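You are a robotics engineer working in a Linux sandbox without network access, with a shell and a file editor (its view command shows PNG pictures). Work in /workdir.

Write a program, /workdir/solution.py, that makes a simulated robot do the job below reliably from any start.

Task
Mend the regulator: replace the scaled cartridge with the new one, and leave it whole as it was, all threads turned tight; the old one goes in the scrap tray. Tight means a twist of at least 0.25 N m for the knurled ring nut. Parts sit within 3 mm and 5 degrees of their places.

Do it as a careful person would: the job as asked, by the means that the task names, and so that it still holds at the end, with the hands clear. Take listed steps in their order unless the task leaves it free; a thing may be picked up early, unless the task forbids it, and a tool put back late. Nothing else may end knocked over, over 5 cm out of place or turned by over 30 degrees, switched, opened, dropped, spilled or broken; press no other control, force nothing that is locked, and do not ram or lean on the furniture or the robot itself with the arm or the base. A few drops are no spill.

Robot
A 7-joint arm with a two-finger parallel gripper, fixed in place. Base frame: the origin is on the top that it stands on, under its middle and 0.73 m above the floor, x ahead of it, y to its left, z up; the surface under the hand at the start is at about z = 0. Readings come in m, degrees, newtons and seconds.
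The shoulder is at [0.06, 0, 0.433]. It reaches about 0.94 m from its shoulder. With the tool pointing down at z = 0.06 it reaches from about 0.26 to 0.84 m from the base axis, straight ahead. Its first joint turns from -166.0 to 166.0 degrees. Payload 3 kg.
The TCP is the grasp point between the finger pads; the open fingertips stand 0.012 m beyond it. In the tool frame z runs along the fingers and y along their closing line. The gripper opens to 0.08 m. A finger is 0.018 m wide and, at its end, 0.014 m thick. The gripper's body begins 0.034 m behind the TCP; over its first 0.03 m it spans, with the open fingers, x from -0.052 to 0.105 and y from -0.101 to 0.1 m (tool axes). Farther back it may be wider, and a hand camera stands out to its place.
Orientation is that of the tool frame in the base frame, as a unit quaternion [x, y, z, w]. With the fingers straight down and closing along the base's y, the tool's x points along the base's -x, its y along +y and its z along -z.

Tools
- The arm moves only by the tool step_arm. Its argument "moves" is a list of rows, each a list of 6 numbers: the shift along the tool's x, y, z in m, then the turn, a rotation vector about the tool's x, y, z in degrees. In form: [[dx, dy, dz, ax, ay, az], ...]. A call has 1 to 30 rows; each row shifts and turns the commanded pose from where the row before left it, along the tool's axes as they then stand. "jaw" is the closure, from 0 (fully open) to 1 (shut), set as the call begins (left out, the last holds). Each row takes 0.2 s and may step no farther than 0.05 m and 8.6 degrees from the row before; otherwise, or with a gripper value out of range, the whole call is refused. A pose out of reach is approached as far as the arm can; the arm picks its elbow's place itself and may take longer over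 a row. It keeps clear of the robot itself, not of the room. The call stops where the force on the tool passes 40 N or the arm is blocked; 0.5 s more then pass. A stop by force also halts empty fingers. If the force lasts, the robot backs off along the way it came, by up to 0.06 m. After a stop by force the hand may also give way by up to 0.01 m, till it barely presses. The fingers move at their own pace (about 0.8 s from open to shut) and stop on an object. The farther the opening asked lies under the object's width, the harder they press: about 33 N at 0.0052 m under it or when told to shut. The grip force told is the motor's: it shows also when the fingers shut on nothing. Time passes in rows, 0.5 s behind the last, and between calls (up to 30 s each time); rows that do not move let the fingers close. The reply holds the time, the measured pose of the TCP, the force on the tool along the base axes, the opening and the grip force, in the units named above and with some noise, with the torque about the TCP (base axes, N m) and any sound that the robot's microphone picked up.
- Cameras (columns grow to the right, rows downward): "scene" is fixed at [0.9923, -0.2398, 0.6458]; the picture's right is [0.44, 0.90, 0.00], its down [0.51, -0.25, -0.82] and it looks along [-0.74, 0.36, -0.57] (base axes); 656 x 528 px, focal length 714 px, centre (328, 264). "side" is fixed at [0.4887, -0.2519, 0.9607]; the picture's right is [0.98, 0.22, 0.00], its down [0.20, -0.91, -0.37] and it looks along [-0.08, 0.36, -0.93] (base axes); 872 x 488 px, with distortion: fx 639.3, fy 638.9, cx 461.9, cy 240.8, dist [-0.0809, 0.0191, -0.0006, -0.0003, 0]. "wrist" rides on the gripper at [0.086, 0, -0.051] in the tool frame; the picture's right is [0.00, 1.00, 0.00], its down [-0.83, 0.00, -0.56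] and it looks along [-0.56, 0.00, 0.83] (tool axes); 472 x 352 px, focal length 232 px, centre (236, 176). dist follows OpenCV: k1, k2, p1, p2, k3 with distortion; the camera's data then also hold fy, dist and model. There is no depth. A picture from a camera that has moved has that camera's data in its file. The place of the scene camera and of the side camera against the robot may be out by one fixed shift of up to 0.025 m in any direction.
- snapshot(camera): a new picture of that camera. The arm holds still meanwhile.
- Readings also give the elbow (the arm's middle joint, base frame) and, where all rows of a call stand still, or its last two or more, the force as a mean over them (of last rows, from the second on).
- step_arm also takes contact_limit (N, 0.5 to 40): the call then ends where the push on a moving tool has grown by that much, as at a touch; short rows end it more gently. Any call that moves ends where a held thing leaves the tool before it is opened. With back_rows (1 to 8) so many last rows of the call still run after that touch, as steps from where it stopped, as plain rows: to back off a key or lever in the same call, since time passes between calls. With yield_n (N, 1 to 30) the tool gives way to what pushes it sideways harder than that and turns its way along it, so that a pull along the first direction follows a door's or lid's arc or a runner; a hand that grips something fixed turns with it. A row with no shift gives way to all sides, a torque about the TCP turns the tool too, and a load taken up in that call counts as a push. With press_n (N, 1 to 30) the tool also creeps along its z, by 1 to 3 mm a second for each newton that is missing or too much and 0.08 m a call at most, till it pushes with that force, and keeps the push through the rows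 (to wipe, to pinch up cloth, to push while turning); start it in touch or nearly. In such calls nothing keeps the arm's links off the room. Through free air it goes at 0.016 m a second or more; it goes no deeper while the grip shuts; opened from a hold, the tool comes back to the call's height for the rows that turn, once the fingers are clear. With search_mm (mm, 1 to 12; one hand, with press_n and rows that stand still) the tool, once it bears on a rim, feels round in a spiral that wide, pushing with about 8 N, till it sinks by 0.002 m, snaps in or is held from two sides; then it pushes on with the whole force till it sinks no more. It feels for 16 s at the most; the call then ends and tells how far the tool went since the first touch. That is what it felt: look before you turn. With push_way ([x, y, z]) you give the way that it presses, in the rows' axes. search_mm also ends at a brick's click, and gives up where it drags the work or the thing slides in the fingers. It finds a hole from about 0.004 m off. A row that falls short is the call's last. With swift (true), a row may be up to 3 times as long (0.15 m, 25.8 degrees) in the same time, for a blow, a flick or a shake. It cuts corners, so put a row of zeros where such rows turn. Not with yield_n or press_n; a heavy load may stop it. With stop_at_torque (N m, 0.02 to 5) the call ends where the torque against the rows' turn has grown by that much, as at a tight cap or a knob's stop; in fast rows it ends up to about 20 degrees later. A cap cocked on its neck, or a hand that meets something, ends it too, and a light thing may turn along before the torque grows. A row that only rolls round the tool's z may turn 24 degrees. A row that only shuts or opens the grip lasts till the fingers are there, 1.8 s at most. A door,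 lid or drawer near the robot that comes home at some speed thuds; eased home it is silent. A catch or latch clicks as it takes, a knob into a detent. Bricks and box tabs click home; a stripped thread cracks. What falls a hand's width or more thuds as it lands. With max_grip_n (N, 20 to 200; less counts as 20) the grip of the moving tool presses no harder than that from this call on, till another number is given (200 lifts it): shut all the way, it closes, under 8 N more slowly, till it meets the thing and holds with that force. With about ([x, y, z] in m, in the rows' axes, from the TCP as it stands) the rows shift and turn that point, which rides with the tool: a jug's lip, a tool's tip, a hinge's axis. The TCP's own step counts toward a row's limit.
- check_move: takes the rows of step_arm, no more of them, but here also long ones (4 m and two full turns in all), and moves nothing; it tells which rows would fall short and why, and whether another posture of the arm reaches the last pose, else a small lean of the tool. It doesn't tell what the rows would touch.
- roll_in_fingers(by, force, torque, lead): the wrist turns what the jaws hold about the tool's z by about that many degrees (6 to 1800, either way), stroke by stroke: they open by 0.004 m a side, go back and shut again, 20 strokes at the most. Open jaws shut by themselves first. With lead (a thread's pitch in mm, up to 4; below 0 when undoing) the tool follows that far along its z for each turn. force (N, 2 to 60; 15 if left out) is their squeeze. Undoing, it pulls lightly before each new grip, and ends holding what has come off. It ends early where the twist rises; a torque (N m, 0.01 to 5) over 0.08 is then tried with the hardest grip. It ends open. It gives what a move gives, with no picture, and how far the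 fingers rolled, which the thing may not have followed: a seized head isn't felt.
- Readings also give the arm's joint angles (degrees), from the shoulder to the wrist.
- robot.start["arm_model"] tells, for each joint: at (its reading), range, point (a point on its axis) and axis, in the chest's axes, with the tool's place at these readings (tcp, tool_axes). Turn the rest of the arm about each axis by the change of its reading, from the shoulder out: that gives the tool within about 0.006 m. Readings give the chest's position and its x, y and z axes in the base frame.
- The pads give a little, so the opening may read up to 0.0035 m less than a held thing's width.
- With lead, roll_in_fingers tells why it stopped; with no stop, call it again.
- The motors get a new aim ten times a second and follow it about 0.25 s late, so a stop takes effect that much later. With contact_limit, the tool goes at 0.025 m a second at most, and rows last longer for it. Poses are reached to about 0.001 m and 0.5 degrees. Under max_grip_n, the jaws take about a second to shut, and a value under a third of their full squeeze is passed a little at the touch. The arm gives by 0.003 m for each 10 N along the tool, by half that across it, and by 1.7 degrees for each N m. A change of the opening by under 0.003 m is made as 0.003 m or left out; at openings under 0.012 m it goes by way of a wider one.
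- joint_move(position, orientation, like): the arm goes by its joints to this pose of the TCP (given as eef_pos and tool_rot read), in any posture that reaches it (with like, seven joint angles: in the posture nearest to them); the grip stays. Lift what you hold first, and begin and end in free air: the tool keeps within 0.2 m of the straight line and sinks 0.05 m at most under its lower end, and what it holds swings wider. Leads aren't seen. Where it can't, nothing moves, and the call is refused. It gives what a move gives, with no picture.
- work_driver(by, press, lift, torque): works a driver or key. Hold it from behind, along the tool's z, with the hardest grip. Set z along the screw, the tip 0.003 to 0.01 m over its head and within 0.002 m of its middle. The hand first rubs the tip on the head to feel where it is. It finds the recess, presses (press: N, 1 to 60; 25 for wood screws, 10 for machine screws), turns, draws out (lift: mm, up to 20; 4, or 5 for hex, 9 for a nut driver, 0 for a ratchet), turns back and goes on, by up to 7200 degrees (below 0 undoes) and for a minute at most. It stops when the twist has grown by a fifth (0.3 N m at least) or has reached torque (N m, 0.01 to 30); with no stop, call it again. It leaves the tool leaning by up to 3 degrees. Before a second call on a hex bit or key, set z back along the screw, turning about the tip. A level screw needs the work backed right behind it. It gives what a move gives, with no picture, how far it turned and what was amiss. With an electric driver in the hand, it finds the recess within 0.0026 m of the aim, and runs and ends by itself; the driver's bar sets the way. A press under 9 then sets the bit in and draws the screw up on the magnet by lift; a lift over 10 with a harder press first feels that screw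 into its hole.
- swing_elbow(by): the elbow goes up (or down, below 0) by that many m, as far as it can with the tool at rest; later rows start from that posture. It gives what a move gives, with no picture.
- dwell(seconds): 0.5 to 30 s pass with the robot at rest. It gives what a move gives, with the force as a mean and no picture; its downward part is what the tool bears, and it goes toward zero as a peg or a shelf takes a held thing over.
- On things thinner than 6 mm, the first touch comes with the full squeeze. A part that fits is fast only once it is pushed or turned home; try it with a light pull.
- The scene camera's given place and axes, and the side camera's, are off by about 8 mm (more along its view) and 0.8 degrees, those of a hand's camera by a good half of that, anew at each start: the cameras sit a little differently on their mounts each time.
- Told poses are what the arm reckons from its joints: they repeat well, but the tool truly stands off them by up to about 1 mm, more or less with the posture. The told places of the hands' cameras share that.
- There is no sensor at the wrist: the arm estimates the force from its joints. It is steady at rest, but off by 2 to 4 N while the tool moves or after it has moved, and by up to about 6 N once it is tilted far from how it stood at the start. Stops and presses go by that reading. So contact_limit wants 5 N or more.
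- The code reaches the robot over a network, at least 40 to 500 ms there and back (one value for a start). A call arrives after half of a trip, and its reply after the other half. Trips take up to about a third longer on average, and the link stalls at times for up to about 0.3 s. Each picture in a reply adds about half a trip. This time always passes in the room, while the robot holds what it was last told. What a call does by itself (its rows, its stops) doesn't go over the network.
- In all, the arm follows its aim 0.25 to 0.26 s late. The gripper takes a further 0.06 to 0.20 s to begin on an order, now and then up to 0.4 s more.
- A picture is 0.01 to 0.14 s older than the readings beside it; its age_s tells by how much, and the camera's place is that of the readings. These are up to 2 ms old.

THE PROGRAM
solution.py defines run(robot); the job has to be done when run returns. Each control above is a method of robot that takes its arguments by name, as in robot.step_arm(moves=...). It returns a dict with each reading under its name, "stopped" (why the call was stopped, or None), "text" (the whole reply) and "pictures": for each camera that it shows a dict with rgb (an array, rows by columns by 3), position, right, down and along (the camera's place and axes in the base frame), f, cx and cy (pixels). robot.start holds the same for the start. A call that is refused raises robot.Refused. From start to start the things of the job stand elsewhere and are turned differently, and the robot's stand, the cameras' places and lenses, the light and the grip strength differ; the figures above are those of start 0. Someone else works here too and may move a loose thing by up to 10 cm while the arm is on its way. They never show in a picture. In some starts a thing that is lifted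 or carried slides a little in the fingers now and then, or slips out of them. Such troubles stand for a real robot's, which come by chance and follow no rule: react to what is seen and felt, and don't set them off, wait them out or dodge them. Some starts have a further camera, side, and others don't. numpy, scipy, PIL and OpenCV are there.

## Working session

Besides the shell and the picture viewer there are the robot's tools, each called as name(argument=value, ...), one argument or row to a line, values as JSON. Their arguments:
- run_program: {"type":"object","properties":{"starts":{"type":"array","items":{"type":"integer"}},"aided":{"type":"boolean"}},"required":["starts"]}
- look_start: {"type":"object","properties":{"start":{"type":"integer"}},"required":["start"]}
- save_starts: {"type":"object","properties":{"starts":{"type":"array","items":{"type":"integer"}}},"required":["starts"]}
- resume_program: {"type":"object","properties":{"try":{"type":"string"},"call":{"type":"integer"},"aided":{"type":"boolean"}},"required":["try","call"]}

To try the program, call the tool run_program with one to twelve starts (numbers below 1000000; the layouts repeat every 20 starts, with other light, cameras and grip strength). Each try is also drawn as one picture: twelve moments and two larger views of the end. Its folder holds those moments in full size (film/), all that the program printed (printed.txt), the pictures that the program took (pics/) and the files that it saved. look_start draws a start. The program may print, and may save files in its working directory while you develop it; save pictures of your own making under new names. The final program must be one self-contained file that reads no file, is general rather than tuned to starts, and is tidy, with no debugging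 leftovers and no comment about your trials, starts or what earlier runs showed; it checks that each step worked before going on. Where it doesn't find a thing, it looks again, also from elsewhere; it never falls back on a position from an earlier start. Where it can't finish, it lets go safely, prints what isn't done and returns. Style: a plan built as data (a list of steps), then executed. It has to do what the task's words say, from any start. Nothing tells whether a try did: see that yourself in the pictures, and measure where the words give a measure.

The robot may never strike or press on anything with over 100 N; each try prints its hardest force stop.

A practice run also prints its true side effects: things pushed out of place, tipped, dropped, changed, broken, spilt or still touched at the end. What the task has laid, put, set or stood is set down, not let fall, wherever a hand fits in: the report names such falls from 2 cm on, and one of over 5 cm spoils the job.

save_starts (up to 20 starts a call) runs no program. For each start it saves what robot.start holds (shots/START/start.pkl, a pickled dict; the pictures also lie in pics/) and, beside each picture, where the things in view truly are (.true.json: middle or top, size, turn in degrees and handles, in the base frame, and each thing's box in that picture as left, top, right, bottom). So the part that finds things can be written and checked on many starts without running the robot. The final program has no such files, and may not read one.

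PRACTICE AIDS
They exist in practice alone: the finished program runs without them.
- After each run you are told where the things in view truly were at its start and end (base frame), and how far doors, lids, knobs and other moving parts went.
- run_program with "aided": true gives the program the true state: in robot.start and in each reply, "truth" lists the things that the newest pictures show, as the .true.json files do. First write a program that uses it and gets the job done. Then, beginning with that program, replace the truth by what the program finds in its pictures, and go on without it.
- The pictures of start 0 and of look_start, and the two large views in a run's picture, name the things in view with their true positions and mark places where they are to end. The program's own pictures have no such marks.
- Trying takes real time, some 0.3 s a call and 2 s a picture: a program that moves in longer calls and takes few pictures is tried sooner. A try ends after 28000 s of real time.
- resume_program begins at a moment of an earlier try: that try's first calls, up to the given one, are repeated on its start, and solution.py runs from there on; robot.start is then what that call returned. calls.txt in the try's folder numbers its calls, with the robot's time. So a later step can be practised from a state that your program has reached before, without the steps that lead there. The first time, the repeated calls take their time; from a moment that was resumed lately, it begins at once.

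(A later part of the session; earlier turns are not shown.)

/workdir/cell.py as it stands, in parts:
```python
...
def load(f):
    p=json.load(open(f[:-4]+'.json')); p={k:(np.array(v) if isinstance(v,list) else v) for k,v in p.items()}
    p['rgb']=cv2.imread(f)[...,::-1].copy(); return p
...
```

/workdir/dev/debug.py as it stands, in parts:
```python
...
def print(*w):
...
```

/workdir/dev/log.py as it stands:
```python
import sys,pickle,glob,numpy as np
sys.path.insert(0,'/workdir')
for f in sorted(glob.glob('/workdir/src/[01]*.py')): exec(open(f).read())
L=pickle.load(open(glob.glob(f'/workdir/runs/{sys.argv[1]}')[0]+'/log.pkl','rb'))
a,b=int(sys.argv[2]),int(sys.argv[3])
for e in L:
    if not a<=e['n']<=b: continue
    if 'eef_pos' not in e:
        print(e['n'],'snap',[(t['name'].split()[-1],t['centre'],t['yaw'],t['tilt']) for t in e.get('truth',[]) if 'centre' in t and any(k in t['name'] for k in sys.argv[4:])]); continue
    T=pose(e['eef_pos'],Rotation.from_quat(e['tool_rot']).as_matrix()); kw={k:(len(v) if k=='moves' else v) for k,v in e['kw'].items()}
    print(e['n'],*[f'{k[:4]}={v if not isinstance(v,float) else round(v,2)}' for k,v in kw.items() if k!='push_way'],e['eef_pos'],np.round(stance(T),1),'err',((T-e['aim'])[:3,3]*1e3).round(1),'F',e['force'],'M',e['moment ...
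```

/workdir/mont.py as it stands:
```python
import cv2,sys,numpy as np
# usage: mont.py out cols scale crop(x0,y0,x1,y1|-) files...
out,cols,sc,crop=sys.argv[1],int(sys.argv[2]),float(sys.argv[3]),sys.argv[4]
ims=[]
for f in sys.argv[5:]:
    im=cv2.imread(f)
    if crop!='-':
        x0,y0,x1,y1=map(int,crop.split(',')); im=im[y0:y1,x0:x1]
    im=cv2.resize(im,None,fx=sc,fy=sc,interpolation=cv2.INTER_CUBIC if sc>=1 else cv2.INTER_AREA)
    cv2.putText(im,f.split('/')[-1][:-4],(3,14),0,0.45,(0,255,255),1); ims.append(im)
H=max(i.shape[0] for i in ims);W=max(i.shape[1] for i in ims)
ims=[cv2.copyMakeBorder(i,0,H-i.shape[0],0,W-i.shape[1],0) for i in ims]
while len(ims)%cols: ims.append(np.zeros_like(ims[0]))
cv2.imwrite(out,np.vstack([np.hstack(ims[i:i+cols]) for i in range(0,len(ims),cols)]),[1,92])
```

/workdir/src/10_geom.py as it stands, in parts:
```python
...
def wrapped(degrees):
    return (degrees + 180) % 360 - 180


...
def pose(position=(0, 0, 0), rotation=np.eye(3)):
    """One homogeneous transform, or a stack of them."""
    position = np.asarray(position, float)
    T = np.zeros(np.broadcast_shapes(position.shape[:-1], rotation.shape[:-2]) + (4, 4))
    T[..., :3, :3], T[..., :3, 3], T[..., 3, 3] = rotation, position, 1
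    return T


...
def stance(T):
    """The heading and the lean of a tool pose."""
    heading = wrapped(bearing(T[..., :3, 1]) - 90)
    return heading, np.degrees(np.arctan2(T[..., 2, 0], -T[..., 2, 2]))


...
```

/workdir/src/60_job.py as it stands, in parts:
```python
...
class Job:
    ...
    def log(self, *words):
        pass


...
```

run_program(
  starts=[1,2,3,4,5,6,7,8,9,10],
  aided=true,
)

```text
start 1: the program ran to its end; ended at 281 s after 130 calls; force stops 0; side effects: none; picture: runs/022_start1/film.png
truly, at the start (base frame, m): new cartridge middle [0.278, 0.519, 0.039], turned 166.0 degrees; regulator bonnet middle [0.244, 0.393, 0.124], turned 45.0 degrees; knurled ring nut middle [0.244, 0.393, 0.08], turned 45.0 degrees; scrap top [0.043, 0.361, 0.004], turned 78.0 degrees; regulator leaflet middle [-0.053, 0.57, 0.133], turned 42.0 degrees; scrap tray middle [0.043, 0.361, 0.015], turned 78.0 degrees
truly, at the end (base frame, m): new cartridge middle [0.278, 0.519, 0.039], turned 166.0 degrees; slip ring middle [0.427, 0.293, 0.005], turned -151.0 degrees; spring seat middle [0.415, 0.479, 0.009], turned -14.0 degrees; steel spring middle [0.4, 0.379, 0.02], turned 45.0 degrees; spring button middle [0.146, 0.493, 0.009], turned -60.0 degrees; regulator bonnet middle [0.33, 0.309, 0.037], turned 30.0 degrees; knurled ring nut middle [0.329, 0.309, 0.017], turned 154.0 degrees; scaled cartridge middle [0.244, 0.393, 0.074], turned 45.0 degrees; scrap top [0.043, 0.361, 0.004], turned 78.0 degrees; flame spreader middle [0.409, -0.086, 0.014], turned 135.0 degrees; scrap tray middle [0.043, 0.361, 0.015], turned 78.0 degrees; burner jacket middle [0.296, -0.093, 0.047], turned 135.0 degrees
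   locate 118 spring seat [1.3 1.1] 0 [0.0, 0.017]
   STOP 127 stopped in row 29: the held thing left the tool; the command [0.4279, 0.2939, 0.0626] 0.0325
      [('new cartridge', [0.278, 0.519, 0.039], 0), ('slip ring', [0.427, 0.293, 0.005], 0), ('spring seat', [0.415, 0.479, 0.009], 0), ('steel spring', [0.4, 0.379, 0.02], 0), ('spring button', [0.146, 0.493, 0.009], 0), ('regulator bonnet', [0.33, 0.309, 0.037], 0), ('knurled ring nut', [0.329, 0.309, 0.017], 0), ('scaled cartridge', [0.244, 0.393, 0.074], 0), ('flame spreader', [0.409, -0.086, 0.014], 0), ('scrap 
Stopped: the arm stopped on its way: stopped in row 29: the held thing left the tool; the commanded pose is now the measured one.
Not done: move slip ring bench; move old cartridge

start 2: the program ran to its end; ended at 635 s after 283 calls; force stops 0; side effects: none; picture: runs/022_start2/film.png
truly, at the start (base frame, m): new cartridge middle [0.694, 0.114, 0.039], turned -136.0 degrees; regulator bonnet middle [0.5, 0.055, 0.124], turned 0.0 degrees; knurled ring nut middle [0.5, 0.055, 0.08], turned 0.0 degrees; scrap top [0.484, 0.27, 0.004], turned -98.0 degrees; scrap tray middle [0.484, 0.27, 0.015], turned -98.0 degrees; regulator leaflet middle [0.144, 0.293, 0.133], turned -9.0 degrees
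truly, at the end (base frame, m): new cartridge middle [0.5, 0.055, 0.074], turned -134.0 degrees; regulator bonnet middle [0.501, 0.055, 0.124], turned 0.0 degrees; knurled ring nut middle [0.5, 0.055, 0.08], turned 98.0 degrees; scaled cartridge middle [0.485, 0.27, 0.043], turned 30.0 degrees; scrap top [0.484, 0.27, 0.004], turned -98.0 degrees; scrap tray middle [0.484, 0.27, 0.015], turned -98.0 degrees
Done

start 3: the program ran to its end; ended at 574 s after 296 calls; force stops 0; side effects: none; picture: runs/022_start3/film.png
truly, at the start (base frame, m): new cartridge middle [0.536, 0.277, 0.039], turned 12.0 degrees; regulator bonnet middle [0.45, 0.105, 0.124], turned 0.0 degrees; knurled ring nut middle [0.45, 0.105, 0.08], turned 0.0 degrees; scrap top [0.363, 0.232, 0.004], turned -10.0 degrees; scrap tray middle [0.363, 0.232, 0.015], turned -10.0 degrees
truly, at the end (base frame, m): new cartridge middle [0.45, 0.105, 0.074], turned 10.0 degrees; regulator bonnet middle [0.45, 0.105, 0.124], turned 0.0 degrees; knurled ring nut middle [0.45, 0.105, 0.08], turned 108.0 degrees; scaled cartridge middle [0.362, 0.232, 0.043], turned 30.0 degrees; scrap top [0.363, 0.232, 0.004], turned -10.0 degrees; scrap tray middle [0.363, 0.232, 0.015], turned -10.0 degrees
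   221 search 15.9, 152.9, -24.8, 11.6, -115.6]
elbow: [0.231, 0.0048, 0.7 -0.2 [-1.67622709  2.22802604 -0.2       ]
   locate 224 spring button [-2.  2.] 0 [0.128, 0.145]
Done

start 4: the program ran to its end; ended at 588 s after 300 calls; force stops 0; side effects: none; picture: runs/022_start4/film.png
truly, at the start (base frame, m): new cartridge middle [0.592, -0.182, 0.039], turned -180.0 degrees; regulator bonnet middle [0.392, -0.173, 0.124], turned -45.0 degrees; knurled ring nut middle [0.392, -0.173, 0.08], turned -45.0 degrees; scrap top [0.284, 0.075, 0.004], turned -63.0 degrees; regulator leaflet middle [0.403, 0.271, 0.133], turned -39.0 degrees
truly, at the end (base frame, m): new cartridge middle [0.392, -0.174, 0.074], turned 169.0 degrees; regulator bonnet middle [0.392, -0.173, 0.124], turned -45.0 degrees; knurled ring nut middle [0.392, -0.173, 0.08], turned 61.0 degrees; scaled cartridge middle [0.285, 0.075, 0.043], turned 0.0 degrees; scrap top [0.284, 0.075, 0.004], turned -63.0 degrees; scrap tray middle [0.284, 0.075, 0.015], turned -63.0 degrees
   221 search 9.2, 155.7, 44.1, 11.9, 61.1]
elbow: [0.231, -0.0059, 0.7111 -1.3 [-0.05648844 -1.60733617 -1.30109205]
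   locate 224 spring button [-1. -2.] 0 [0.128, 0.145]
Done

start 5: the program ran to its end; ended at 232 s after 112 calls; force stops 0; side effects: none; picture: runs/022_start5/film.png
truly, at the start (base frame, m): new cartridge middle [0.346, 0.082, 0.039], turned 27.0 degrees; regulator bonnet middle [0.205, 0.25, 0.124], turned -90.0 degrees; knurled ring nut middle [0.205, 0.25, 0.08], turned -90.0 degrees; scrap top [0.265, 0.519, 0.004], turned -65.0 degrees; regulator leaflet middle [0.509, 0.41, 0.133], turned -91.0 degrees; scrap tray middle [0.265, 0.519, 0.015], turned -65.0 degrees
truly, at the end (base frame, m): new cartridge middle [0.346, 0.082, 0.039], turned 27.0 degrees; slip ring middle [0.205, 0.25, 0.083], turned -90.0 degrees; spring seat middle [0.08, 0.318, 0.009], turned -162.0 degrees; steel spring middle [0.105, 0.41, 0.02], turned -60.0 degrees; spring button middle [0.324, 0.37, 0.009], turned -90.0 degrees; regulator bonnet middle [0.325, 0.27, 0.037], turned -105.0 degrees; knurled ring nut middle [0.324, 0.27, 0.017], turned 15.0 degrees; scaled cartridge middle [0.205, 0.25, 0.074], turned -90.0 degrees; scrap top [0.265, 0.519, 0.004], turned -65.0 degrees; scrap tray middle [0.265, 0.519, 0.015], turned -65.0 degrees; regulator leaflet middle [0.509, 0.41, 0.133], turned -91.0 degrees; burner jacket middle [-0.175, 0.557, 0.047], turned 0.0 degrees; flame spreader middle [-0.25, 0.472, 0.014], turned 0.0 degrees
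   STOP 109 stopped in row 7: the held thing left the tool; the commande [0.1348, 0.3382, 0.1515] 0.0
      [('new cartridge', [0.346, 0.082, 0.039], 0), ('slip ring', [0.205, 0.25, 0.083], 0), ('spring seat', [0.08, 0.318, 0.009], 180), ('steel spring', [0.105, 0.41, 0.02], 0), ('spring button', [0.324, 0.37, 0.009], 0), ('regulator bonnet', [0.325, 0.27, 0.037], 0), ('knurled ring nut', [0.324, 0.27, 0.017], 0), ('scaled cartridge', [0.205, 0.25, 0.074], 0), ('scrap tray', [0.265, 0.519, 0.015], 0), ('burner jacket
Stopped: the arm stopped on its way: stopped in row 7: the held thing left the tool; the commanded pose is now the measured one.
Not done: move spring seat bench; move slip ring b

start 6: the program ran to its end; ended at 207 s after 101 calls; force stops 0; side effects: pv spring is still touched; picture: runs/022_start6/film.png
truly, at the start (base frame, m): new cartridge middle [0.344, 0.482, 0.039], turned -136.0 degrees; regulator bonnet middle [0.244, 0.463, 0.124], turned 45.0 degrees; knurled ring nut middle [0.244, 0.463, 0.08], turned 45.0 degrees; scrap top [0.036, 0.332, 0.004], turned 69.0 degrees
truly, at the end (base frame, m): new cartridge middle [0.344, 0.482, 0.039], turned -136.0 degrees; slip ring middle [0.244, 0.463, 0.082], turned 45.0 degrees; spring seat middle [0.244, 0.463, 0.09], turned 45.0 degrees; steel spring middle [0.229, 0.622, 0.02], turned 59.0 degrees; spring button middle [0.145, 0.534, 0.009], turned -93.0 degrees; regulator bonnet middle [0.329, 0.378, 0.037], turned 30.0 degrees; knurled ring nut middle [0.329, 0.379, 0.017], turned 146.0 degrees; scaled cartridge middle [0.244, 0.463, 0.073], turned 45.0 degrees; scrap top [0.036, 0.332, 0.004], turned 69.0 degrees; scrap tray middle [0.036, 0.332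, 0.015], turned 69.0 degrees; regulator leaflet middle [-0.185, 0.475, 0.133], turned 50.0 degrees
   SLID 83 spring button [ 2.3 -0.3  0.6] 1
   101 search 5, -6.5, 97.4, 11.7, 27.6, 83.5]
elbow: [0.114, 0.3021, 0.54 8.1 [-1.68981051  3.57136088  8.1       ]
Stopped: the spring does not go down to its place.
Not done: move spring bench; move spring seat benc

start 7: the program ran to its end; ended at 506 s after 287 calls; force stops 0; side effects: none; picture: runs/022_start7/film.png
truly, at the start (base frame, m): new cartridge middle [0.568, 0.224, 0.039], turned -115.0 degrees; regulator bonnet middle [0.5, 0.055, 0.124], turned 0.0 degrees; knurled ring nut middle [0.5, 0.055, 0.08], turned 0.0 degrees; scrap top [0.331, 0.199, 0.004], turned -6.0 degrees; scrap tray middle [0.331, 0.199, 0.015], turned -6.0 degrees
truly, at the end (base frame, m): new cartridge middle [0.5, 0.055, 0.074], turned -135.0 degrees; regulator bonnet middle [0.501, 0.055, 0.124], turned 0.0 degrees; knurled ring nut middle [0.5, 0.055, 0.08], turned 104.0 degrees; scaled cartridge middle [0.331, 0.199, 0.043], turned 30.0 degrees; scrap top [0.331, 0.199, 0.004], turned -6.0 degrees; scrap tray middle [0.331, 0.199, 0.015], turned -6.0 degrees
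Done

start 8: the program ran to its end; ended at 308 s after 188 calls; force stops 0; side effects: none; picture: runs/022_start8/film.png
truly, at the start (base frame, m): new cartridge middle [0.504, -0.335, 0.039], turned -171.0 degrees; regulator bonnet middle [0.357, -0.209, 0.124], turned -45.0 degrees; knurled ring nut middle [0.357, -0.209, 0.08], turned -45.0 degrees; scrap top [0.257, 0.01, 0.004], turned -37.0 degrees; scrap tray middle [0.257, 0.01, 0.015], turned -37.0 degrees
truly, at the end (base frame, m): new cartridge middle [0.357, -0.208, 0.074], turned -164.0 degrees; spring seat middle [0.338, -0.365, 0.009], turned 91.0 degrees; regulator bonnet middle [0.272, -0.294, 0.037], turned -60.0 degrees; knurled ring nut middle [0.273, -0.294, 0.017], turned 58.0 degrees; scaled cartridge middle [0.256, 0.01, 0.043], turned 1.0 degrees; scrap top [0.257, 0.01, 0.004], turned -37.0 degrees; scrap tray middle [0.257, 0.01, 0.015], turned -37.0 degrees
   STOP 185 stopped in row 6: the held thing left the tool; the commande [0.3416, -0.3649, 0.0476] 0.0
      [('new cartridge', [0.357, -0.208, 0.074], 0), ('spring seat', [0.338, -0.365, 0.009], 0), ('regulator bonnet', [0.272, -0.294, 0.037], 0), ('knurled ring nut', [0.273, -0.294, 0.017], 0), ('scaled cartridge', [0.256, 0.01, 0.043], 0), ('scrap tray', [0.257, 0.01, 0.015], 0)]
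Stopped: lifting the spring seat: stopped in row 6: the held thing left the tool; the commanded pose is now the measured one.
Not done: move spring seat regulator; move spring

start 9: the program ran to its end; ended at 199 s after 100 calls; force stops 0; side effects: none; picture: runs/022_start9/film.png
truly, at the start (base frame, m): new cartridge middle [0.532, 0.129, 0.039], turned 138.0 degrees; regulator bonnet middle [0.5, 0.205, 0.124], turned 0.0 degrees; knurled ring nut middle [0.5, 0.205, 0.08], turned 0.0 degrees; scrap top [0.363, 0.348, 0.004], turned -13.0 degrees; scrap tray middle [0.363, 0.348, 0.015], turned -13.0 degrees
truly, at the end (base frame, m): new cartridge middle [0.532, 0.129, 0.039], turned 138.0 degrees; slip ring middle [0.5, 0.205, 0.083], turned 0.0 degrees; spring seat middle [0.5, 0.205, 0.091], turned 0.0 degrees; steel spring middle [0.598, 0.372, 0.02], turned -57.0 degrees; spring button middle [0.52, 0.345, 0.009], turned -75.0 degrees; regulator bonnet middle [0.44, 0.085, 0.037], turned -60.0 degrees; knurled ring nut middle [0.44, 0.085, 0.017], turned 64.0 degrees; scaled cartridge middle [0.5, 0.205, 0.074], turned 0.0 degrees; scrap top [0.363, 0.348, 0.004], turned -13.0 degrees; scrap tray middle [0.363, 0.348, 0.015], turned -13.0 degrees
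   STOP 97 stopped in row 13: the held thing left the tool; the command [0.6176, 0.324, 0.1714] 0.0
      [('new cartridge', [0.532, 0.129, 0.039], 0), ('slip ring', [0.5, 0.205, 0.083], 0), ('spring seat', [0.5, 0.205, 0.091], 0), ('steel spring', [0.598, 0.372, 0.02], 180), ('spring button', [0.52, 0.345, 0.009], 0), ('regulator bonnet', [0.44, 0.085, 0.037], 0), ('knurled ring nut', [0.44, 0.085, 0.017], 0), ('scaled cartridge', [0.5, 0.205, 0.074], 0), ('scrap tray', [0.363, 0.348, 0.015], 0)]
Stopped: the arm stopped on its way: stopped in row 13: the held thing left the tool; the commanded pose is now the measured one.
Not done: move spring bench; move spring seat benc

start 10: the program ran to its end; ended at 643 s after 287 calls; force stops 0; side effects: none; picture: runs/022_start10/film.png
truly, at the start (base frame, m): new cartridge middle [0.381, 0.646, 0.039], turned 108.0 degrees; regulator bonnet middle [0.244, 0.463, 0.124], turned 45.0 degrees; knurled ring nut middle [0.244, 0.463, 0.08], turned 45.0 degrees; scrap top [0.022, 0.347, 0.004], turned 19.0 degrees; regulator leaflet middle [-0.168, 0.522, 0.133], turned 38.0 degrees; scrap tray middle [0.022, 0.347, 0.015], turned 19.0 degrees
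truly, at the end (base frame, m): new cartridge middle [0.244, 0.463, 0.074], turned 120.0 degrees; regulator bonnet middle [0.244, 0.464, 0.124], turned 45.0 degrees; knurled ring nut middle [0.244, 0.463, 0.08], turned 151.0 degrees; scaled cartridge middle [0.023, 0.346, 0.043], turned 75.0 degrees; scrap top [0.022, 0.347, 0.004], turned 19.0 degrees; scrap tray middle [0.022, 0.347, 0.015], turned 19.0 degrees
Done
```

```bash
cd /workdir
python3 dev/log.py '022_start3' 212 222 button spring | cut -c1-200; python3 - <<'EOF'
import pickle,glob
L=pickle.load(open('/workdir/runs/022_start6/log.pkl','rb'))
for e in L:
    if 'eef_pos' in e and (e['n']<20 or e['n']>56) and len(e['kw']['moves'])>5: print(e['n'],e['step'][-2:],[round(x) for x in e['joint angles']],e['eef_pos'],e['force'],round(e['time_s']))
for d in sorted(glob.glob('/workdir/runs/02[12]*')):
    L=pickle.load(open(d+'/log.pkl','rb')); import numpy as np
    q=np.array([e['joint angles'] for e in L if 'eef_pos' in e]); print(d[-8:],q.min(0).round(),q.max(0).round())
EOF
```

```text
212 move=8 cont=8 [0.5493, -0.0145, 0.0155] [135.2   0. ] err [0.3 0.5 0.5] F [-1.5, -1.2, 3.1] M 0.15 0.0528 
213 move=1 jaw=1.0 [0.5493, -0.0145, 0.0155] [134.8   0. ] err [0.3 0.5 0.5] F [-0.6, -1.6, 2.0] M 0.12 0.0258 
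214 snap [('button', [0.549, -0.015, 0.009], -30.0, 0)]
215 move=10 cont=12 [0.5491, -0.0145, 0.0649] [134.8   0. ] err [ 0.1  0.4 -0.1] F [1.1, -3.0, 1.4] M 0.15 0.0258 
216 snap [('button', [0.549, -0.015, 0.058], -30.0, 0)]
217 move=15 [0.4497, 0.1056, 0.1928] [1.499e+02 1.000e-01] err [-0.1  0.5 -0.7] F [0.8, -2.4, 2.7] M 0.14 0.0258 
218 snap [('seat', [0.45, 0.105, 0.091], 30.0, 0), ('spring', [0.45, 0.105, 0.114], 30.0, 0), ('button', [0.45, 0.105, 0.186], -15.0, 0)]
219 move=2 [0.4499, 0.1053, 0.1771] [149.9   0.2] err [ 0.1  0.2 -0.4] F [-1.6, -2.3, 2.2] M 0.13 0.0258 
220 move=10 cont=8 [0.4502, 0.1054, 0.1465] [1.499e+02 1.000e-01] err [0.4 0.3 8. ] F [-1.1, -0.8, 2.9] M 0.13 0.0258 stopped in row 10: the force on the tool changed b
221 move=2 pres=9 sear=3 [0.4482, 0.1073, 0.1433] [1.494e+02 1.000e-01] err [-1.6  2.2 -3.2] F [-0.4, -6.2, 10.2] M 0.1 0.0258 
222 move=1 jaw=0.33 [0.448, 0.1071, 0.1432] [ 1.494e+02 -1.000e-01] err [-0.2 -0.2 -0.1] F [0.4, -2.5, 2.5] M 0.14 0.0537 
1 ('survey',) [67, -22, 15, 155, 8, 47, 44] [0.1164, 0.3827, 0.3456] [1.9, -1.7, 0.2] 2
3 ('survey',) [61, 13, 2, 143, -1, 24, -58] [0.27, 0.4213, 0.1969] [0.9, -2.0, 1.8] 6
5 ('survey',) [48, 23, 17, 131, -15, 27, -136] [0.2767, 0.483, 0.1805] [0.6, -2.6, 1.4] 9
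7 ('survey',) [88, 15, -14, 141, 8, 25, 58] [0.1978, 0.4625, 0.1979] [1.8, -2.1, 0.1] 16
10 ('survey',) [65, 49, -4, 80, 13, 95, 10] [0.2914, 0.5141, 0.1896] [-0.9, -2.7, 0.5] 20
12 ('survey',) [72, 50, -2, 78, -3, 96, -6] [0.2593, 0.5305, 0.1892] [1.1, -2.0, -0.4] 22
16 ('unscrew',) [57, 60, -2, 79, 27, 98, 18] [0.2874, 0.4829, 0.1141] [-0.7, -1.7, 1.0] 27
17 ('unscrew',) [58, 57, -2, 88, 28, 90, 17] [0.2481, 0.465, 0.0895] [0.7, -2.5, 0.6] 30
19 ('unscrew',) [88, 48, -3, 108, -50, 72, -23] [0.2388, 0.4666, 0.0899] [0.2, 3.2, -3.8] 35
59 ('bonnet', 'bench') [53, 16, 14, 138, -9, 27, -60] [0.244, 0.4625, 0.1992] [0.2, -0.3, -1.1] 135
62 ('bonnet', 'bench') [56, 26, 10, 136, -15, 19, -56] [0.2439, 0.4629, 0.1388] [1.2, -1.1, 1.5] 138
65 ('bonnet', 'bench') [51, 11, 17, 138, -7, 32, -62] [0.2439, 0.4624, 0.2398] [1.7, -1.0, -4.5] 144
67 ('bonnet', 'bench') [49, 29, 4, 141, -11, 11, -57] [0.3289, 0.3782, 0.1019] [0.4, -0.3, -1.1] 147
70 ('bonnet', 'bench') [51, 38, 1, 137, -12, 6, -56] [0.3288, 0.3781, 0.0518] [0.0, -0.9, 2.1] 151
77 ('spring button', 'bench') [55, 25, 11, 136, -15, 20, -56] [0.2443, 0.4631, 0.1427] [0.7, -1.8, 2.6] 158
80 ('spring button', 'bench') [52, 18, 15, 138, -11, 26, -59] [0.2439, 0.4629, 0.1933] [1.6, -0.6, -1.3] 162
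82 ('spring button', 'bench') [88, 41, -5, 123, 12, 17, 87] [0.1456, 0.5334, 0.0646] [0.5, -2.6, 0.5] 169
89 ('spring', 'bench') [84, 21, -14, 137, 12, 23, 90] [0.2444, 0.4627, 0.1717] [-1.2, -1.0, -0.4] 177
92 ('spring', 'bench') [80, 29, -10, 135, 16, 17, 87] [0.2437, 0.4628, 0.1218] [0.6, -1.6, 0.8] 180
95 ('spring', 'bench') [83, 21, -13, 137, 12, 23, 90] [0.2438, 0.4624, 0.1724] [0.2, -1.3, -1.4] 184
97 ('spring', 'bench') [82, 49, -7, 102, 11, 30, 82] [0.2297, 0.6181, 0.0781] [0.1, -1.1, 1.2] 187
1_start0 [ -23.  -17.  -40.   96.  -26.  -17. -153.] [ 51.  52.  22. 170.  67.  90.  66.]
2_start1 [  34.  -18.  -23.   98.  -31.   -1. -145.] [ 96.  55.   3. 155.  46.  88.  75.]
_start10 [  38.  -23.   -6.   76.  -52.  -12. -130.] [ 96.  63.  26. 161.  34.  97.  98.]
2_start2 [ -44.  -18.  -29.   95.  -52.  -14. -168.] [ 43.  58.  47. 156.  50.  95.  80.]
2_start3 [ -21.  -25.  -25.  103.  -50.   -4. -150.] [ 49.  52.  35. 156.  47.  89.  93.]
2_start4 [ -47.  -32.  -53.   92.  -29.  -10. -158.] [ 30.  50.  10. 168.  78.  99.  83.]
2_start5 [  62.  -57.  -76.  111.  -43.   20. -143.] [125.  48.   3. 166.  75. 106.  41.]
2_start6 [  48.  -22.  -15.   78.  -50.    6. -136.] [ 90.  60.  17. 155.  30.  98.  90.]
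2_start7 [ -14.  -18.  -17.   95.  -39.  -14. -142.] [ 38.  56.  15. 163.  42.  91.  75.]
2_start8 [ -55.  -32.  -23.   95.  -31.   -8. -163.] [ -0.  47.   6. 169.  48.  98.  79.]
2_start9 [   8.  -10.  -17.   82.  -36.   -4. -141.] [ 49.  52.  14. 154.  42.  94.  80.]
```

```bash
cd /workdir && sed -i 's/^import sys,pickle,glob,numpy as np/import sys,pickle,glob,numpy as np; np.set_printoptions(suppress=True)/' dev/log.py; python3 dev/log.py '022_start6' 96 101 spring | cut -c1-200; python3 dev/log.py '022_start4' 218 222 button spring | cut -c1-200; python3 - <<'EOF'
import pickle
L=pickle.load(open('/workdir/runs/022_start6/log.pkl','rb'))
print(L[-1]['text'][:330]); print([l for l in L[-1]['text'].split('\n') if len(l)>100])
L=pickle.load(open('/workdir/runs/022_start3/log.pkl','rb'))
print([l for l in L[220]['text'].split('\n') if len(l)>100])
EOF
python3 mont.py v/a.jpg 3 1.0 - runs/022_start6/pics/098_wrist.png runs/022_start3/pics/{218,224}_wrist.png runs/022_start5/pics/111_wrist.png runs/022_start9/pics/099_wrist.png  runs/022_start1/pics/129_wrist.png
```

```text
96 snap [('seat', [0.244, 0.463, 0.09], 45.0, 0), ('spring', [0.243, 0.462, 0.164], 45.0, 0)]
97 move=14 [0.2297, 0.6181, 0.0781] [-14.9   0.1] err [-0.3 -0.5  0.2] F [0.1, -1.1, 1.2] M 0.03 0.0244 
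98 snap [('spring', [0.229, 0.618, 0.07], 60.0, 0), ('button', [0.145, 0.534, 0.009], -93.0, 0)]
99 move=3 [0.2302, 0.6193, 0.0365] [-14.9   0.1] err [0.2 0.8 0.6] F [0.2, -0.5, 1.0] M -0.08 0.0241 
100 move=4 cont=8 [0.2304, 0.6196, 0.0362] [-14.9   0.1] err [ 0.4  1.  13.3] F [0.1, -0.2, 0.6] M -0.01 0.0241 stopped in row 3: the force on the tool changed by
101 move=2 pres=9 sear=3 [0.2283, 0.6221, 0.036] [-16.    0.1] err [-1.8  3.3 -0.2] F [-0.3, -5.1, 8.1] M -0.12 0.0241 
218 snap [('seat', [0.392, -0.173, 0.091], -14.0, 0), ('spring', [0.393, -0.173, 0.114], 0.0, 0), ('button', [0.392, -0.174, 0.187], 164.0, 0)]
219 move=2 [0.3923, -0.1733, 0.1769] [-120.1    0.1] err [0.5 0.  0.3] F [-1.3, -0.8, -0.8] M 0.06 0.026 
220 move=10 cont=8 [0.392, -0.1733, 0.1467] [-120.1    0.1] err [ 0.1 -0.   9.1] F [-1.3, -0.4, 0.7] M -0.03 0.026 stopped in row 9: the force on the tool changed by
221 move=2 pres=9 sear=3 [0.3918, -0.1749, 0.1413] [-120.9   -0.4] err [-0.1 -1.6 -5.4] F [-3.6, 0.9, 7.2] M 0.08 0.026 
222 move=1 jaw=0.33 [0.3917, -0.1749, 0.1412] [-120.8   -0.4] err [-0.1  0.  -0.1] F [-2.2, 0.0, -1.3] M 0.11 0.0538 
time_s: 206.8
eef_pos: [0.2283, 0.6221, 0.036]
tool_rot: [0.139, 0.99, 0.002, -0.001]
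force: [-0.3, -5.1, 8.1]
mean force: [0.74, -1.43, 7.73]
moment: [0.06, 0.16, -0.12]
opening: 0.0241
grasp_force: 26.0
joint angles: [81.5, 55.5, -6.5, 97.4, 11.7, 27.6, 83.5]
elbow: [0.114, 0.3021, 0.545]
joints allow a turn about the tool's z
[]
[][ WARN:0@0.007] global loadsave.cpp:275 findDecoder imread_('runs/022_start6/pics/098_wrist.png'): can't open/read file: check file path/integrity
Traceback (most recent call last):
  File "/workdir/mont.py", line 9, in <module>
    im=cv2.resize(im,None,fx=sc,fy=sc,interpolation=cv2.INTER_CUBIC if sc>=1 else cv2.INTER_AREA)
cv2.error: OpenCV(4.12.0) /io/opencv/modules/imgproc/src/resize.cpp:4208: error: (-215:Assertion failed) !ssize.empty() in function 'resize'
```

View /workdir/v/a.jpg

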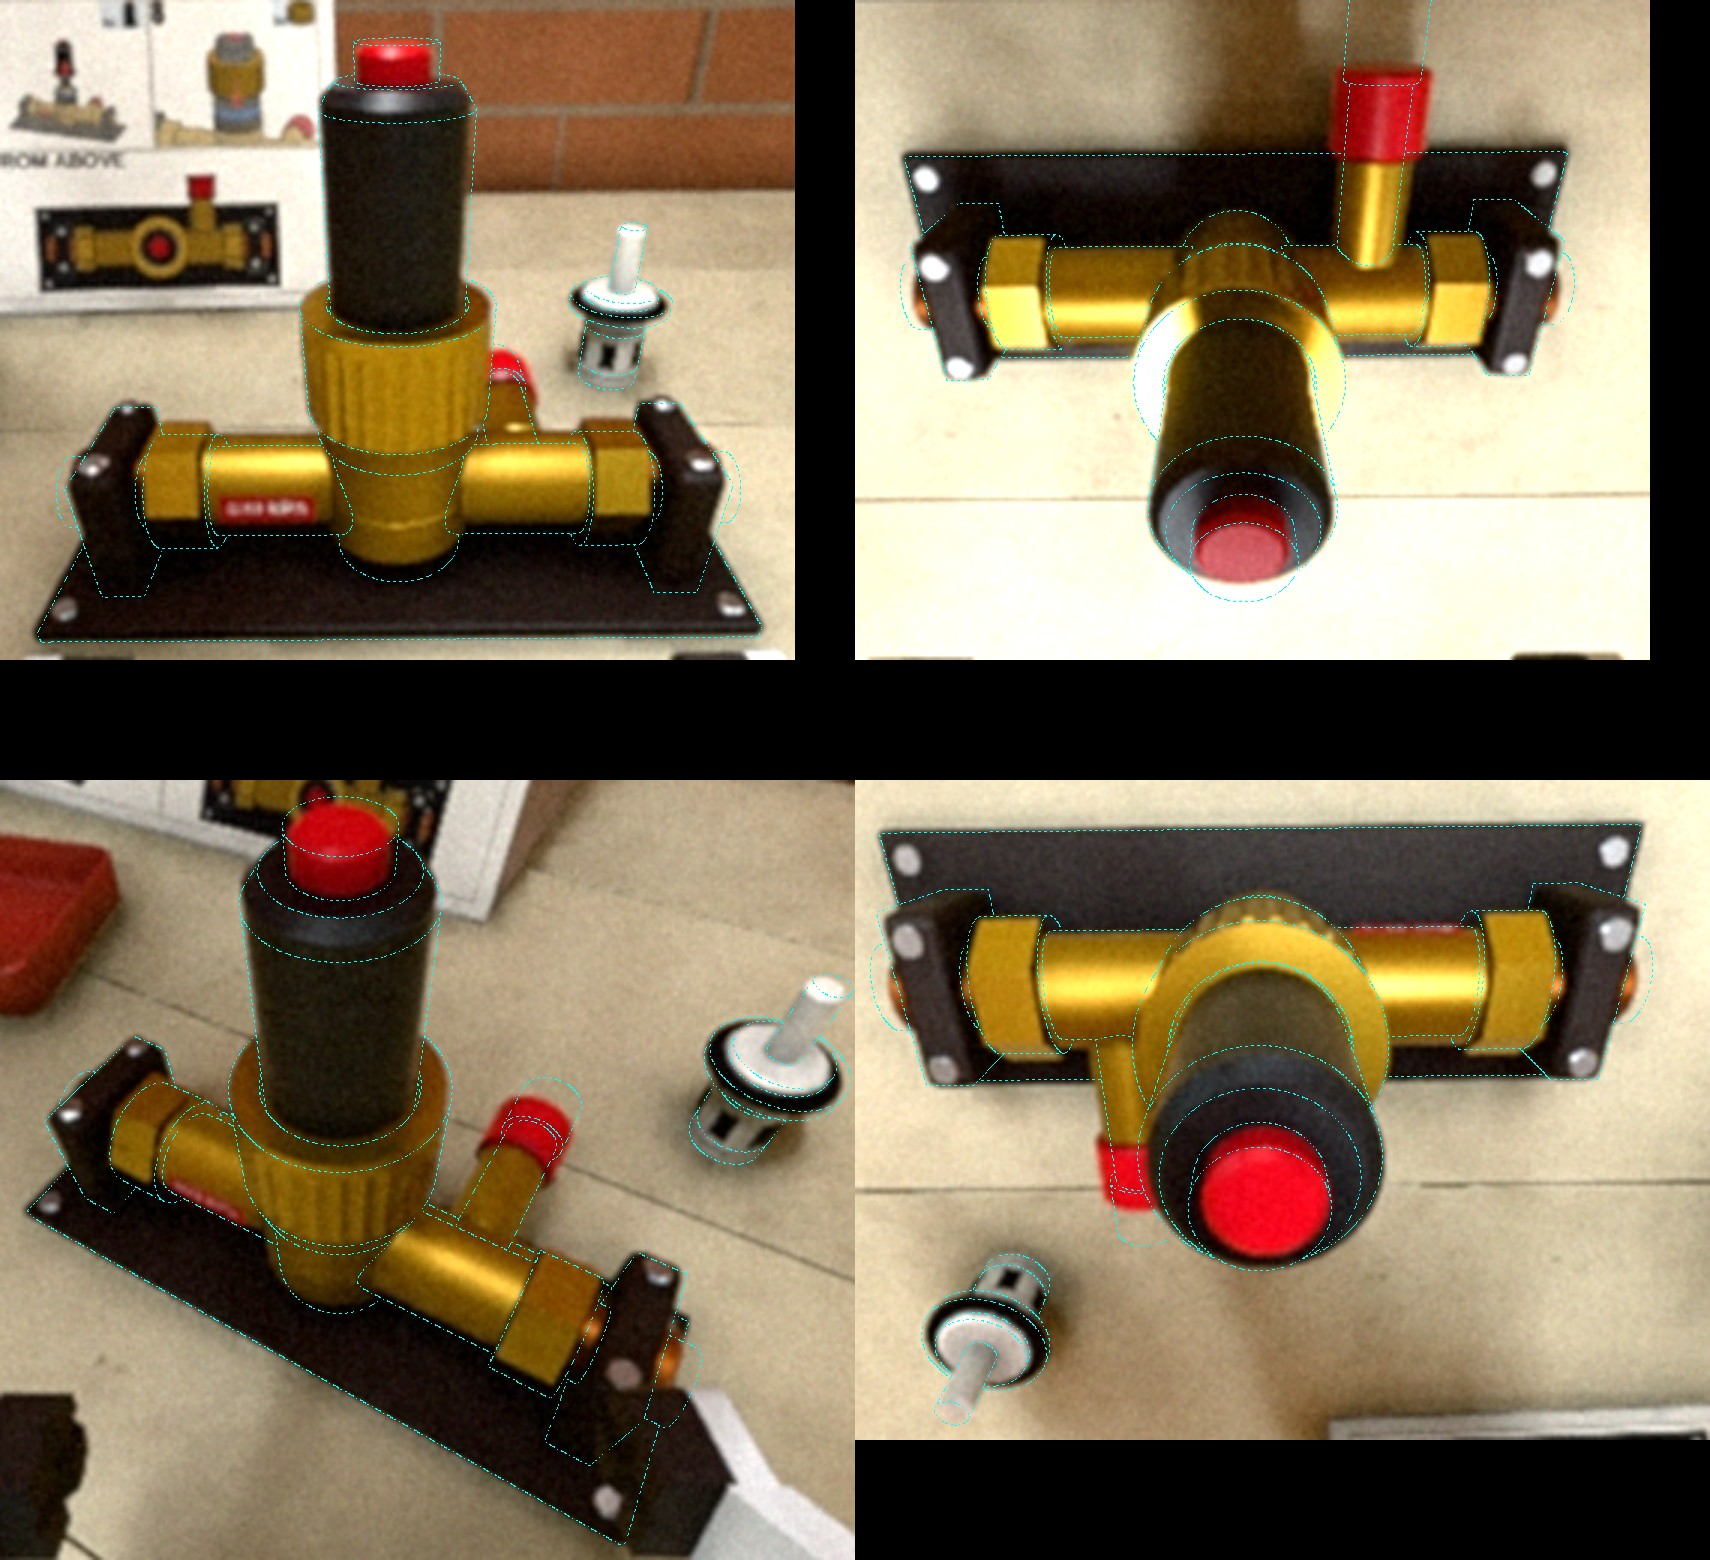

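```bash
cd /workdir && ls runs/022_start6/pics runs/022_start6 | tail -22 | tr '\n' ' '; ls runs/022_start3/pics | tr '\n' ' ' | cut -c1-300; du -sh runs; python3 dev/log.py '022_start3' 222 224 button spring | cut -c1-200; python3 dev/log.py '022_start4' 222 224 button spring | cut -c1-200; python3 dev/log.py '022_start7' 218 227 button spring | cut -c1-200
```

```text
089_wrist.json 089_wrist.png 094_wrist.json 094_wrist.png 097_wrist.json 097_wrist.png 101_wrist.json 101_wrist.png 103_wrist.json 103_wrist.png 106_wrist.json 106_wrist.png 111_wrist.json 111_wrist.png 113_wrist.json 113_wrist.png 118_wrist.json 118_wrist.png 120_wrist.json 120_wrist.png 122_wrist.json 122_wrist.png 000_scene.json 000_scene.png 000_side.json 000_side.png 000_wrist.json 000_wrist.png 002_wrist.json 002_wrist.png 005_wrist.json 005_wrist.png 007_wrist.json 007_wrist.png 011_wrist.json 011_wrist.png 014_wrist.json 014_wrist.png 016_wrist.json 016_wrist.png 018_wrist.json 018_wrist.png 080_wrist.js
360M	runs
222 move=1 jaw=0.33 [0.448, 0.1071, 0.1432] [149.4  -0.1] err [-0.2 -0.2 -0.1] F [0.4, -2.5, 2.5] M 0.14 0.0537 
223 move=4 [0.448, 0.1077, 0.1903] [149.9  -0.1] err [-0.2  0.4 -3. ] F [-1.7, -1.3, 1.9] M 0.03 0.0537 
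224 snap [('seat', [0.449, 0.106, 0.091], 44.0, 0), ('spring', [0.449, 0.106, 0.114], 44.0, 0), ('button', [0.448, 0.107, 0.137], -16.0, 0)]
222 move=1 jaw=0.33 [0.3917, -0.1749, 0.1412] [-120.8   -0.4] err [-0.1  0.  -0.1] F [-2.2, 0.0, -1.3] M 0.11 0.0538 
223 move=4 [0.3913, -0.175, 0.1895] [-120.3   -0.5] err [-0.5 -0.1 -1.8] F [-1.1, 2.0, -2.0] M -0.13 0.0538 
224 snap [('seat', [0.392, -0.174, 0.091], -10.0, 0), ('spring', [0.392, -0.174, 0.114], 7.0, 0), ('button', [0.391, -0.175, 0.137], 162.0, 0)]
218 snap [('seat', [0.5, 0.055, 0.091], 0.0, 0), ('spring', [0.499, 0.055, 0.114], 15.0, 0), ('button', [0.5, 0.054, 0.187], -105.0, 0)]
219 move=2 [0.4998, 0.0545, 0.1768] [-75.    0.1] err [-0.1 -0.5 -0.1] F [0.4, -1.3, 0.0] M -0.01 0.0259 
220 move=10 cont=8 [0.4996, 0.0555, 0.143] [-75.    0.1] err [-0.3  0.5  5.1] F [-1.6, 0.2, 1.3] M -0.02 0.0259 stopped in row 10: the force on the tool changed b
221 move=1 jaw=0.33 [0.4995, 0.0555, 0.1429] [-75.    0.1] err [-0.4  0.5 -0.1] F [-1.5, 0.4, 0.7] M -0.02 0.0539 
222 move=4 [0.499, 0.0549, 0.1923] [-75.    0.1] err [-0.9 -0.  -0.7] F [0.0, -0.2, -1.3] M -0.02 0.0539 
223 snap [('seat', [0.5, 0.055, 0.091], 0.0, 0), ('spring', [0.5, 0.055, 0.114], 15.0, 0), ('button', [0.5, 0.055, 0.137], -105.0, 0)]
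224 move=5 jaw=0.19 [0.4999, -0.0651, 0.1019] [-44.9  -0.3] err [-0.1 -0.1 -0.1] F [0.4, -1.3, 1.5] M 0.0 0.0648 
225 snap []
226 move=1 [0.5002, -0.0646, 0.0867] [-45.   -0.2] err [ 0.2  0.4 -0.3] F [-0.5, -0.4, 1.5] M 0.12 0.0648 
227 move=7 cont=8 [0.5004, -0.0648, 0.0518] [-45.   -0.2] err [ 0.4  0.2 -0.2] F [-0.4, -1.4, 0.0] M 0.11 0.0648 
```

```bash
cd /workdir && cat > dev/data.py <<'EOF'
import sys,pickle,glob,json,numpy as np,cv2
sys.path.insert(0,'/workdir')
TRUE = {"old cartridge": "scaled cartridge", "new cartridge": "new cartridge", "slip ring": "slip ring", "spring seat": "spring seat",
        "spring": "steel spring", "spring button": "spring button", "bonnet": "regulator bonnet"}
import cell as _c
def runlog(d):
    L=pickle.load(open(d+'/log.pkl','rb'))
    fs=[f for f in sorted(glob.glob(d+'/pics/*_wrist.png')) if '/000_' not in f]
    S=[e for e in L if e['call']=='snapshot' and e['kw']['camera']=='wrist']
    last=None; k=0
    for e in L:
        if 'eef_pos' in e:
            last=e
            if e.get('stopped') and 'left' in e['stopped'] and len(fs)>len(S): k+=1
        elif e['call']=='snapshot' and e['kw']['camera']=='wrist':
            e['file']=fs[k]; k+=1; e['last']=last; e['T']={t['name']:t for t in e.get('truth',[])}
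    return L,S
EOF
python3 - <<'EOF'
exec(open('/workdir/dev/ov.py').read()); exec(open('/workdir/dev/data.py').read())
import collections
R=collections.defaultdict(list)
for d in sorted(glob.glob('/workdir/runs/02[12]*')):
    L,S=runlog(d)
    for i,e in enumerate(L):
        if e['call']=='step_arm' and e['kw'].get('jaw')==1 and e['step'][0]=='move':
            n=e['step'][1]; a=[x for x in L[:i] if 'T' in x][-1]['T'].get(TRUE[n]); b=L[i+1]['T'].get(TRUE[n])
            h=stance(pose(e['eef_pos'],Rotation.from_quat(e['tool_rot']).as_matrix()))[0]
            if a and b: R[n].append((round((h-a['yaw']+7.5)%30-7.5),round(wrapped(b['yaw']-a['yaw'])),round(e['opening']*1e3,1)))
for n,v in R.items(): print(n,sorted(set(v)))
EOF
```

```text
bonnet [(0, 0, 36.7), (0, 0, 36.9), (0, 0, 37.0), (0, 0, 37.1), (15, 0, 35.7), (15, 0, 35.8), (15, 0, 35.9)]
spring button [(0, 0, 25.7), (0, 0, 25.8), (0, 0, 25.9), (0, 0, 26.0), (15, 0, 25.6), (15, 0, 25.8), (15, 0, 26.0), (16, 0, 26.0)]
spring [(0, 0, 24.9), (0, 0, 25.0), (0, 0, 25.2), (15, 0, 24.1), (15, 0, 24.3), (15, 0, 24.4)]
spring seat [(0, 0, 28.8), (0, 0, 28.9), (0, 0, 29.0), (0, 0, 29.2), (15, 0, 28.1), (15, 0, 28.5)]
slip ring [(0, -2, 46.0), (0, 0, 45.9), (0, 0, 46.0), (0, 0, 46.2), (0, 1, 45.9), (2, 0, 46.0), (15, 0, 44.7), (15, 0, 44.8), (15, 0, 44.9)]
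old cartridge [(0, 0, 11.1), (0, 0, 11.2), (0, 1, 11.1), (15, 0, 11.3)]
new cartridge [(-3, 0, 11.2), (0, 0, 11.3), (1, 1, 11.2), (4, 0, 11.2), (6, 0, 11.1), (10, 0, 11.2), (18, 0, 11.1)]
```

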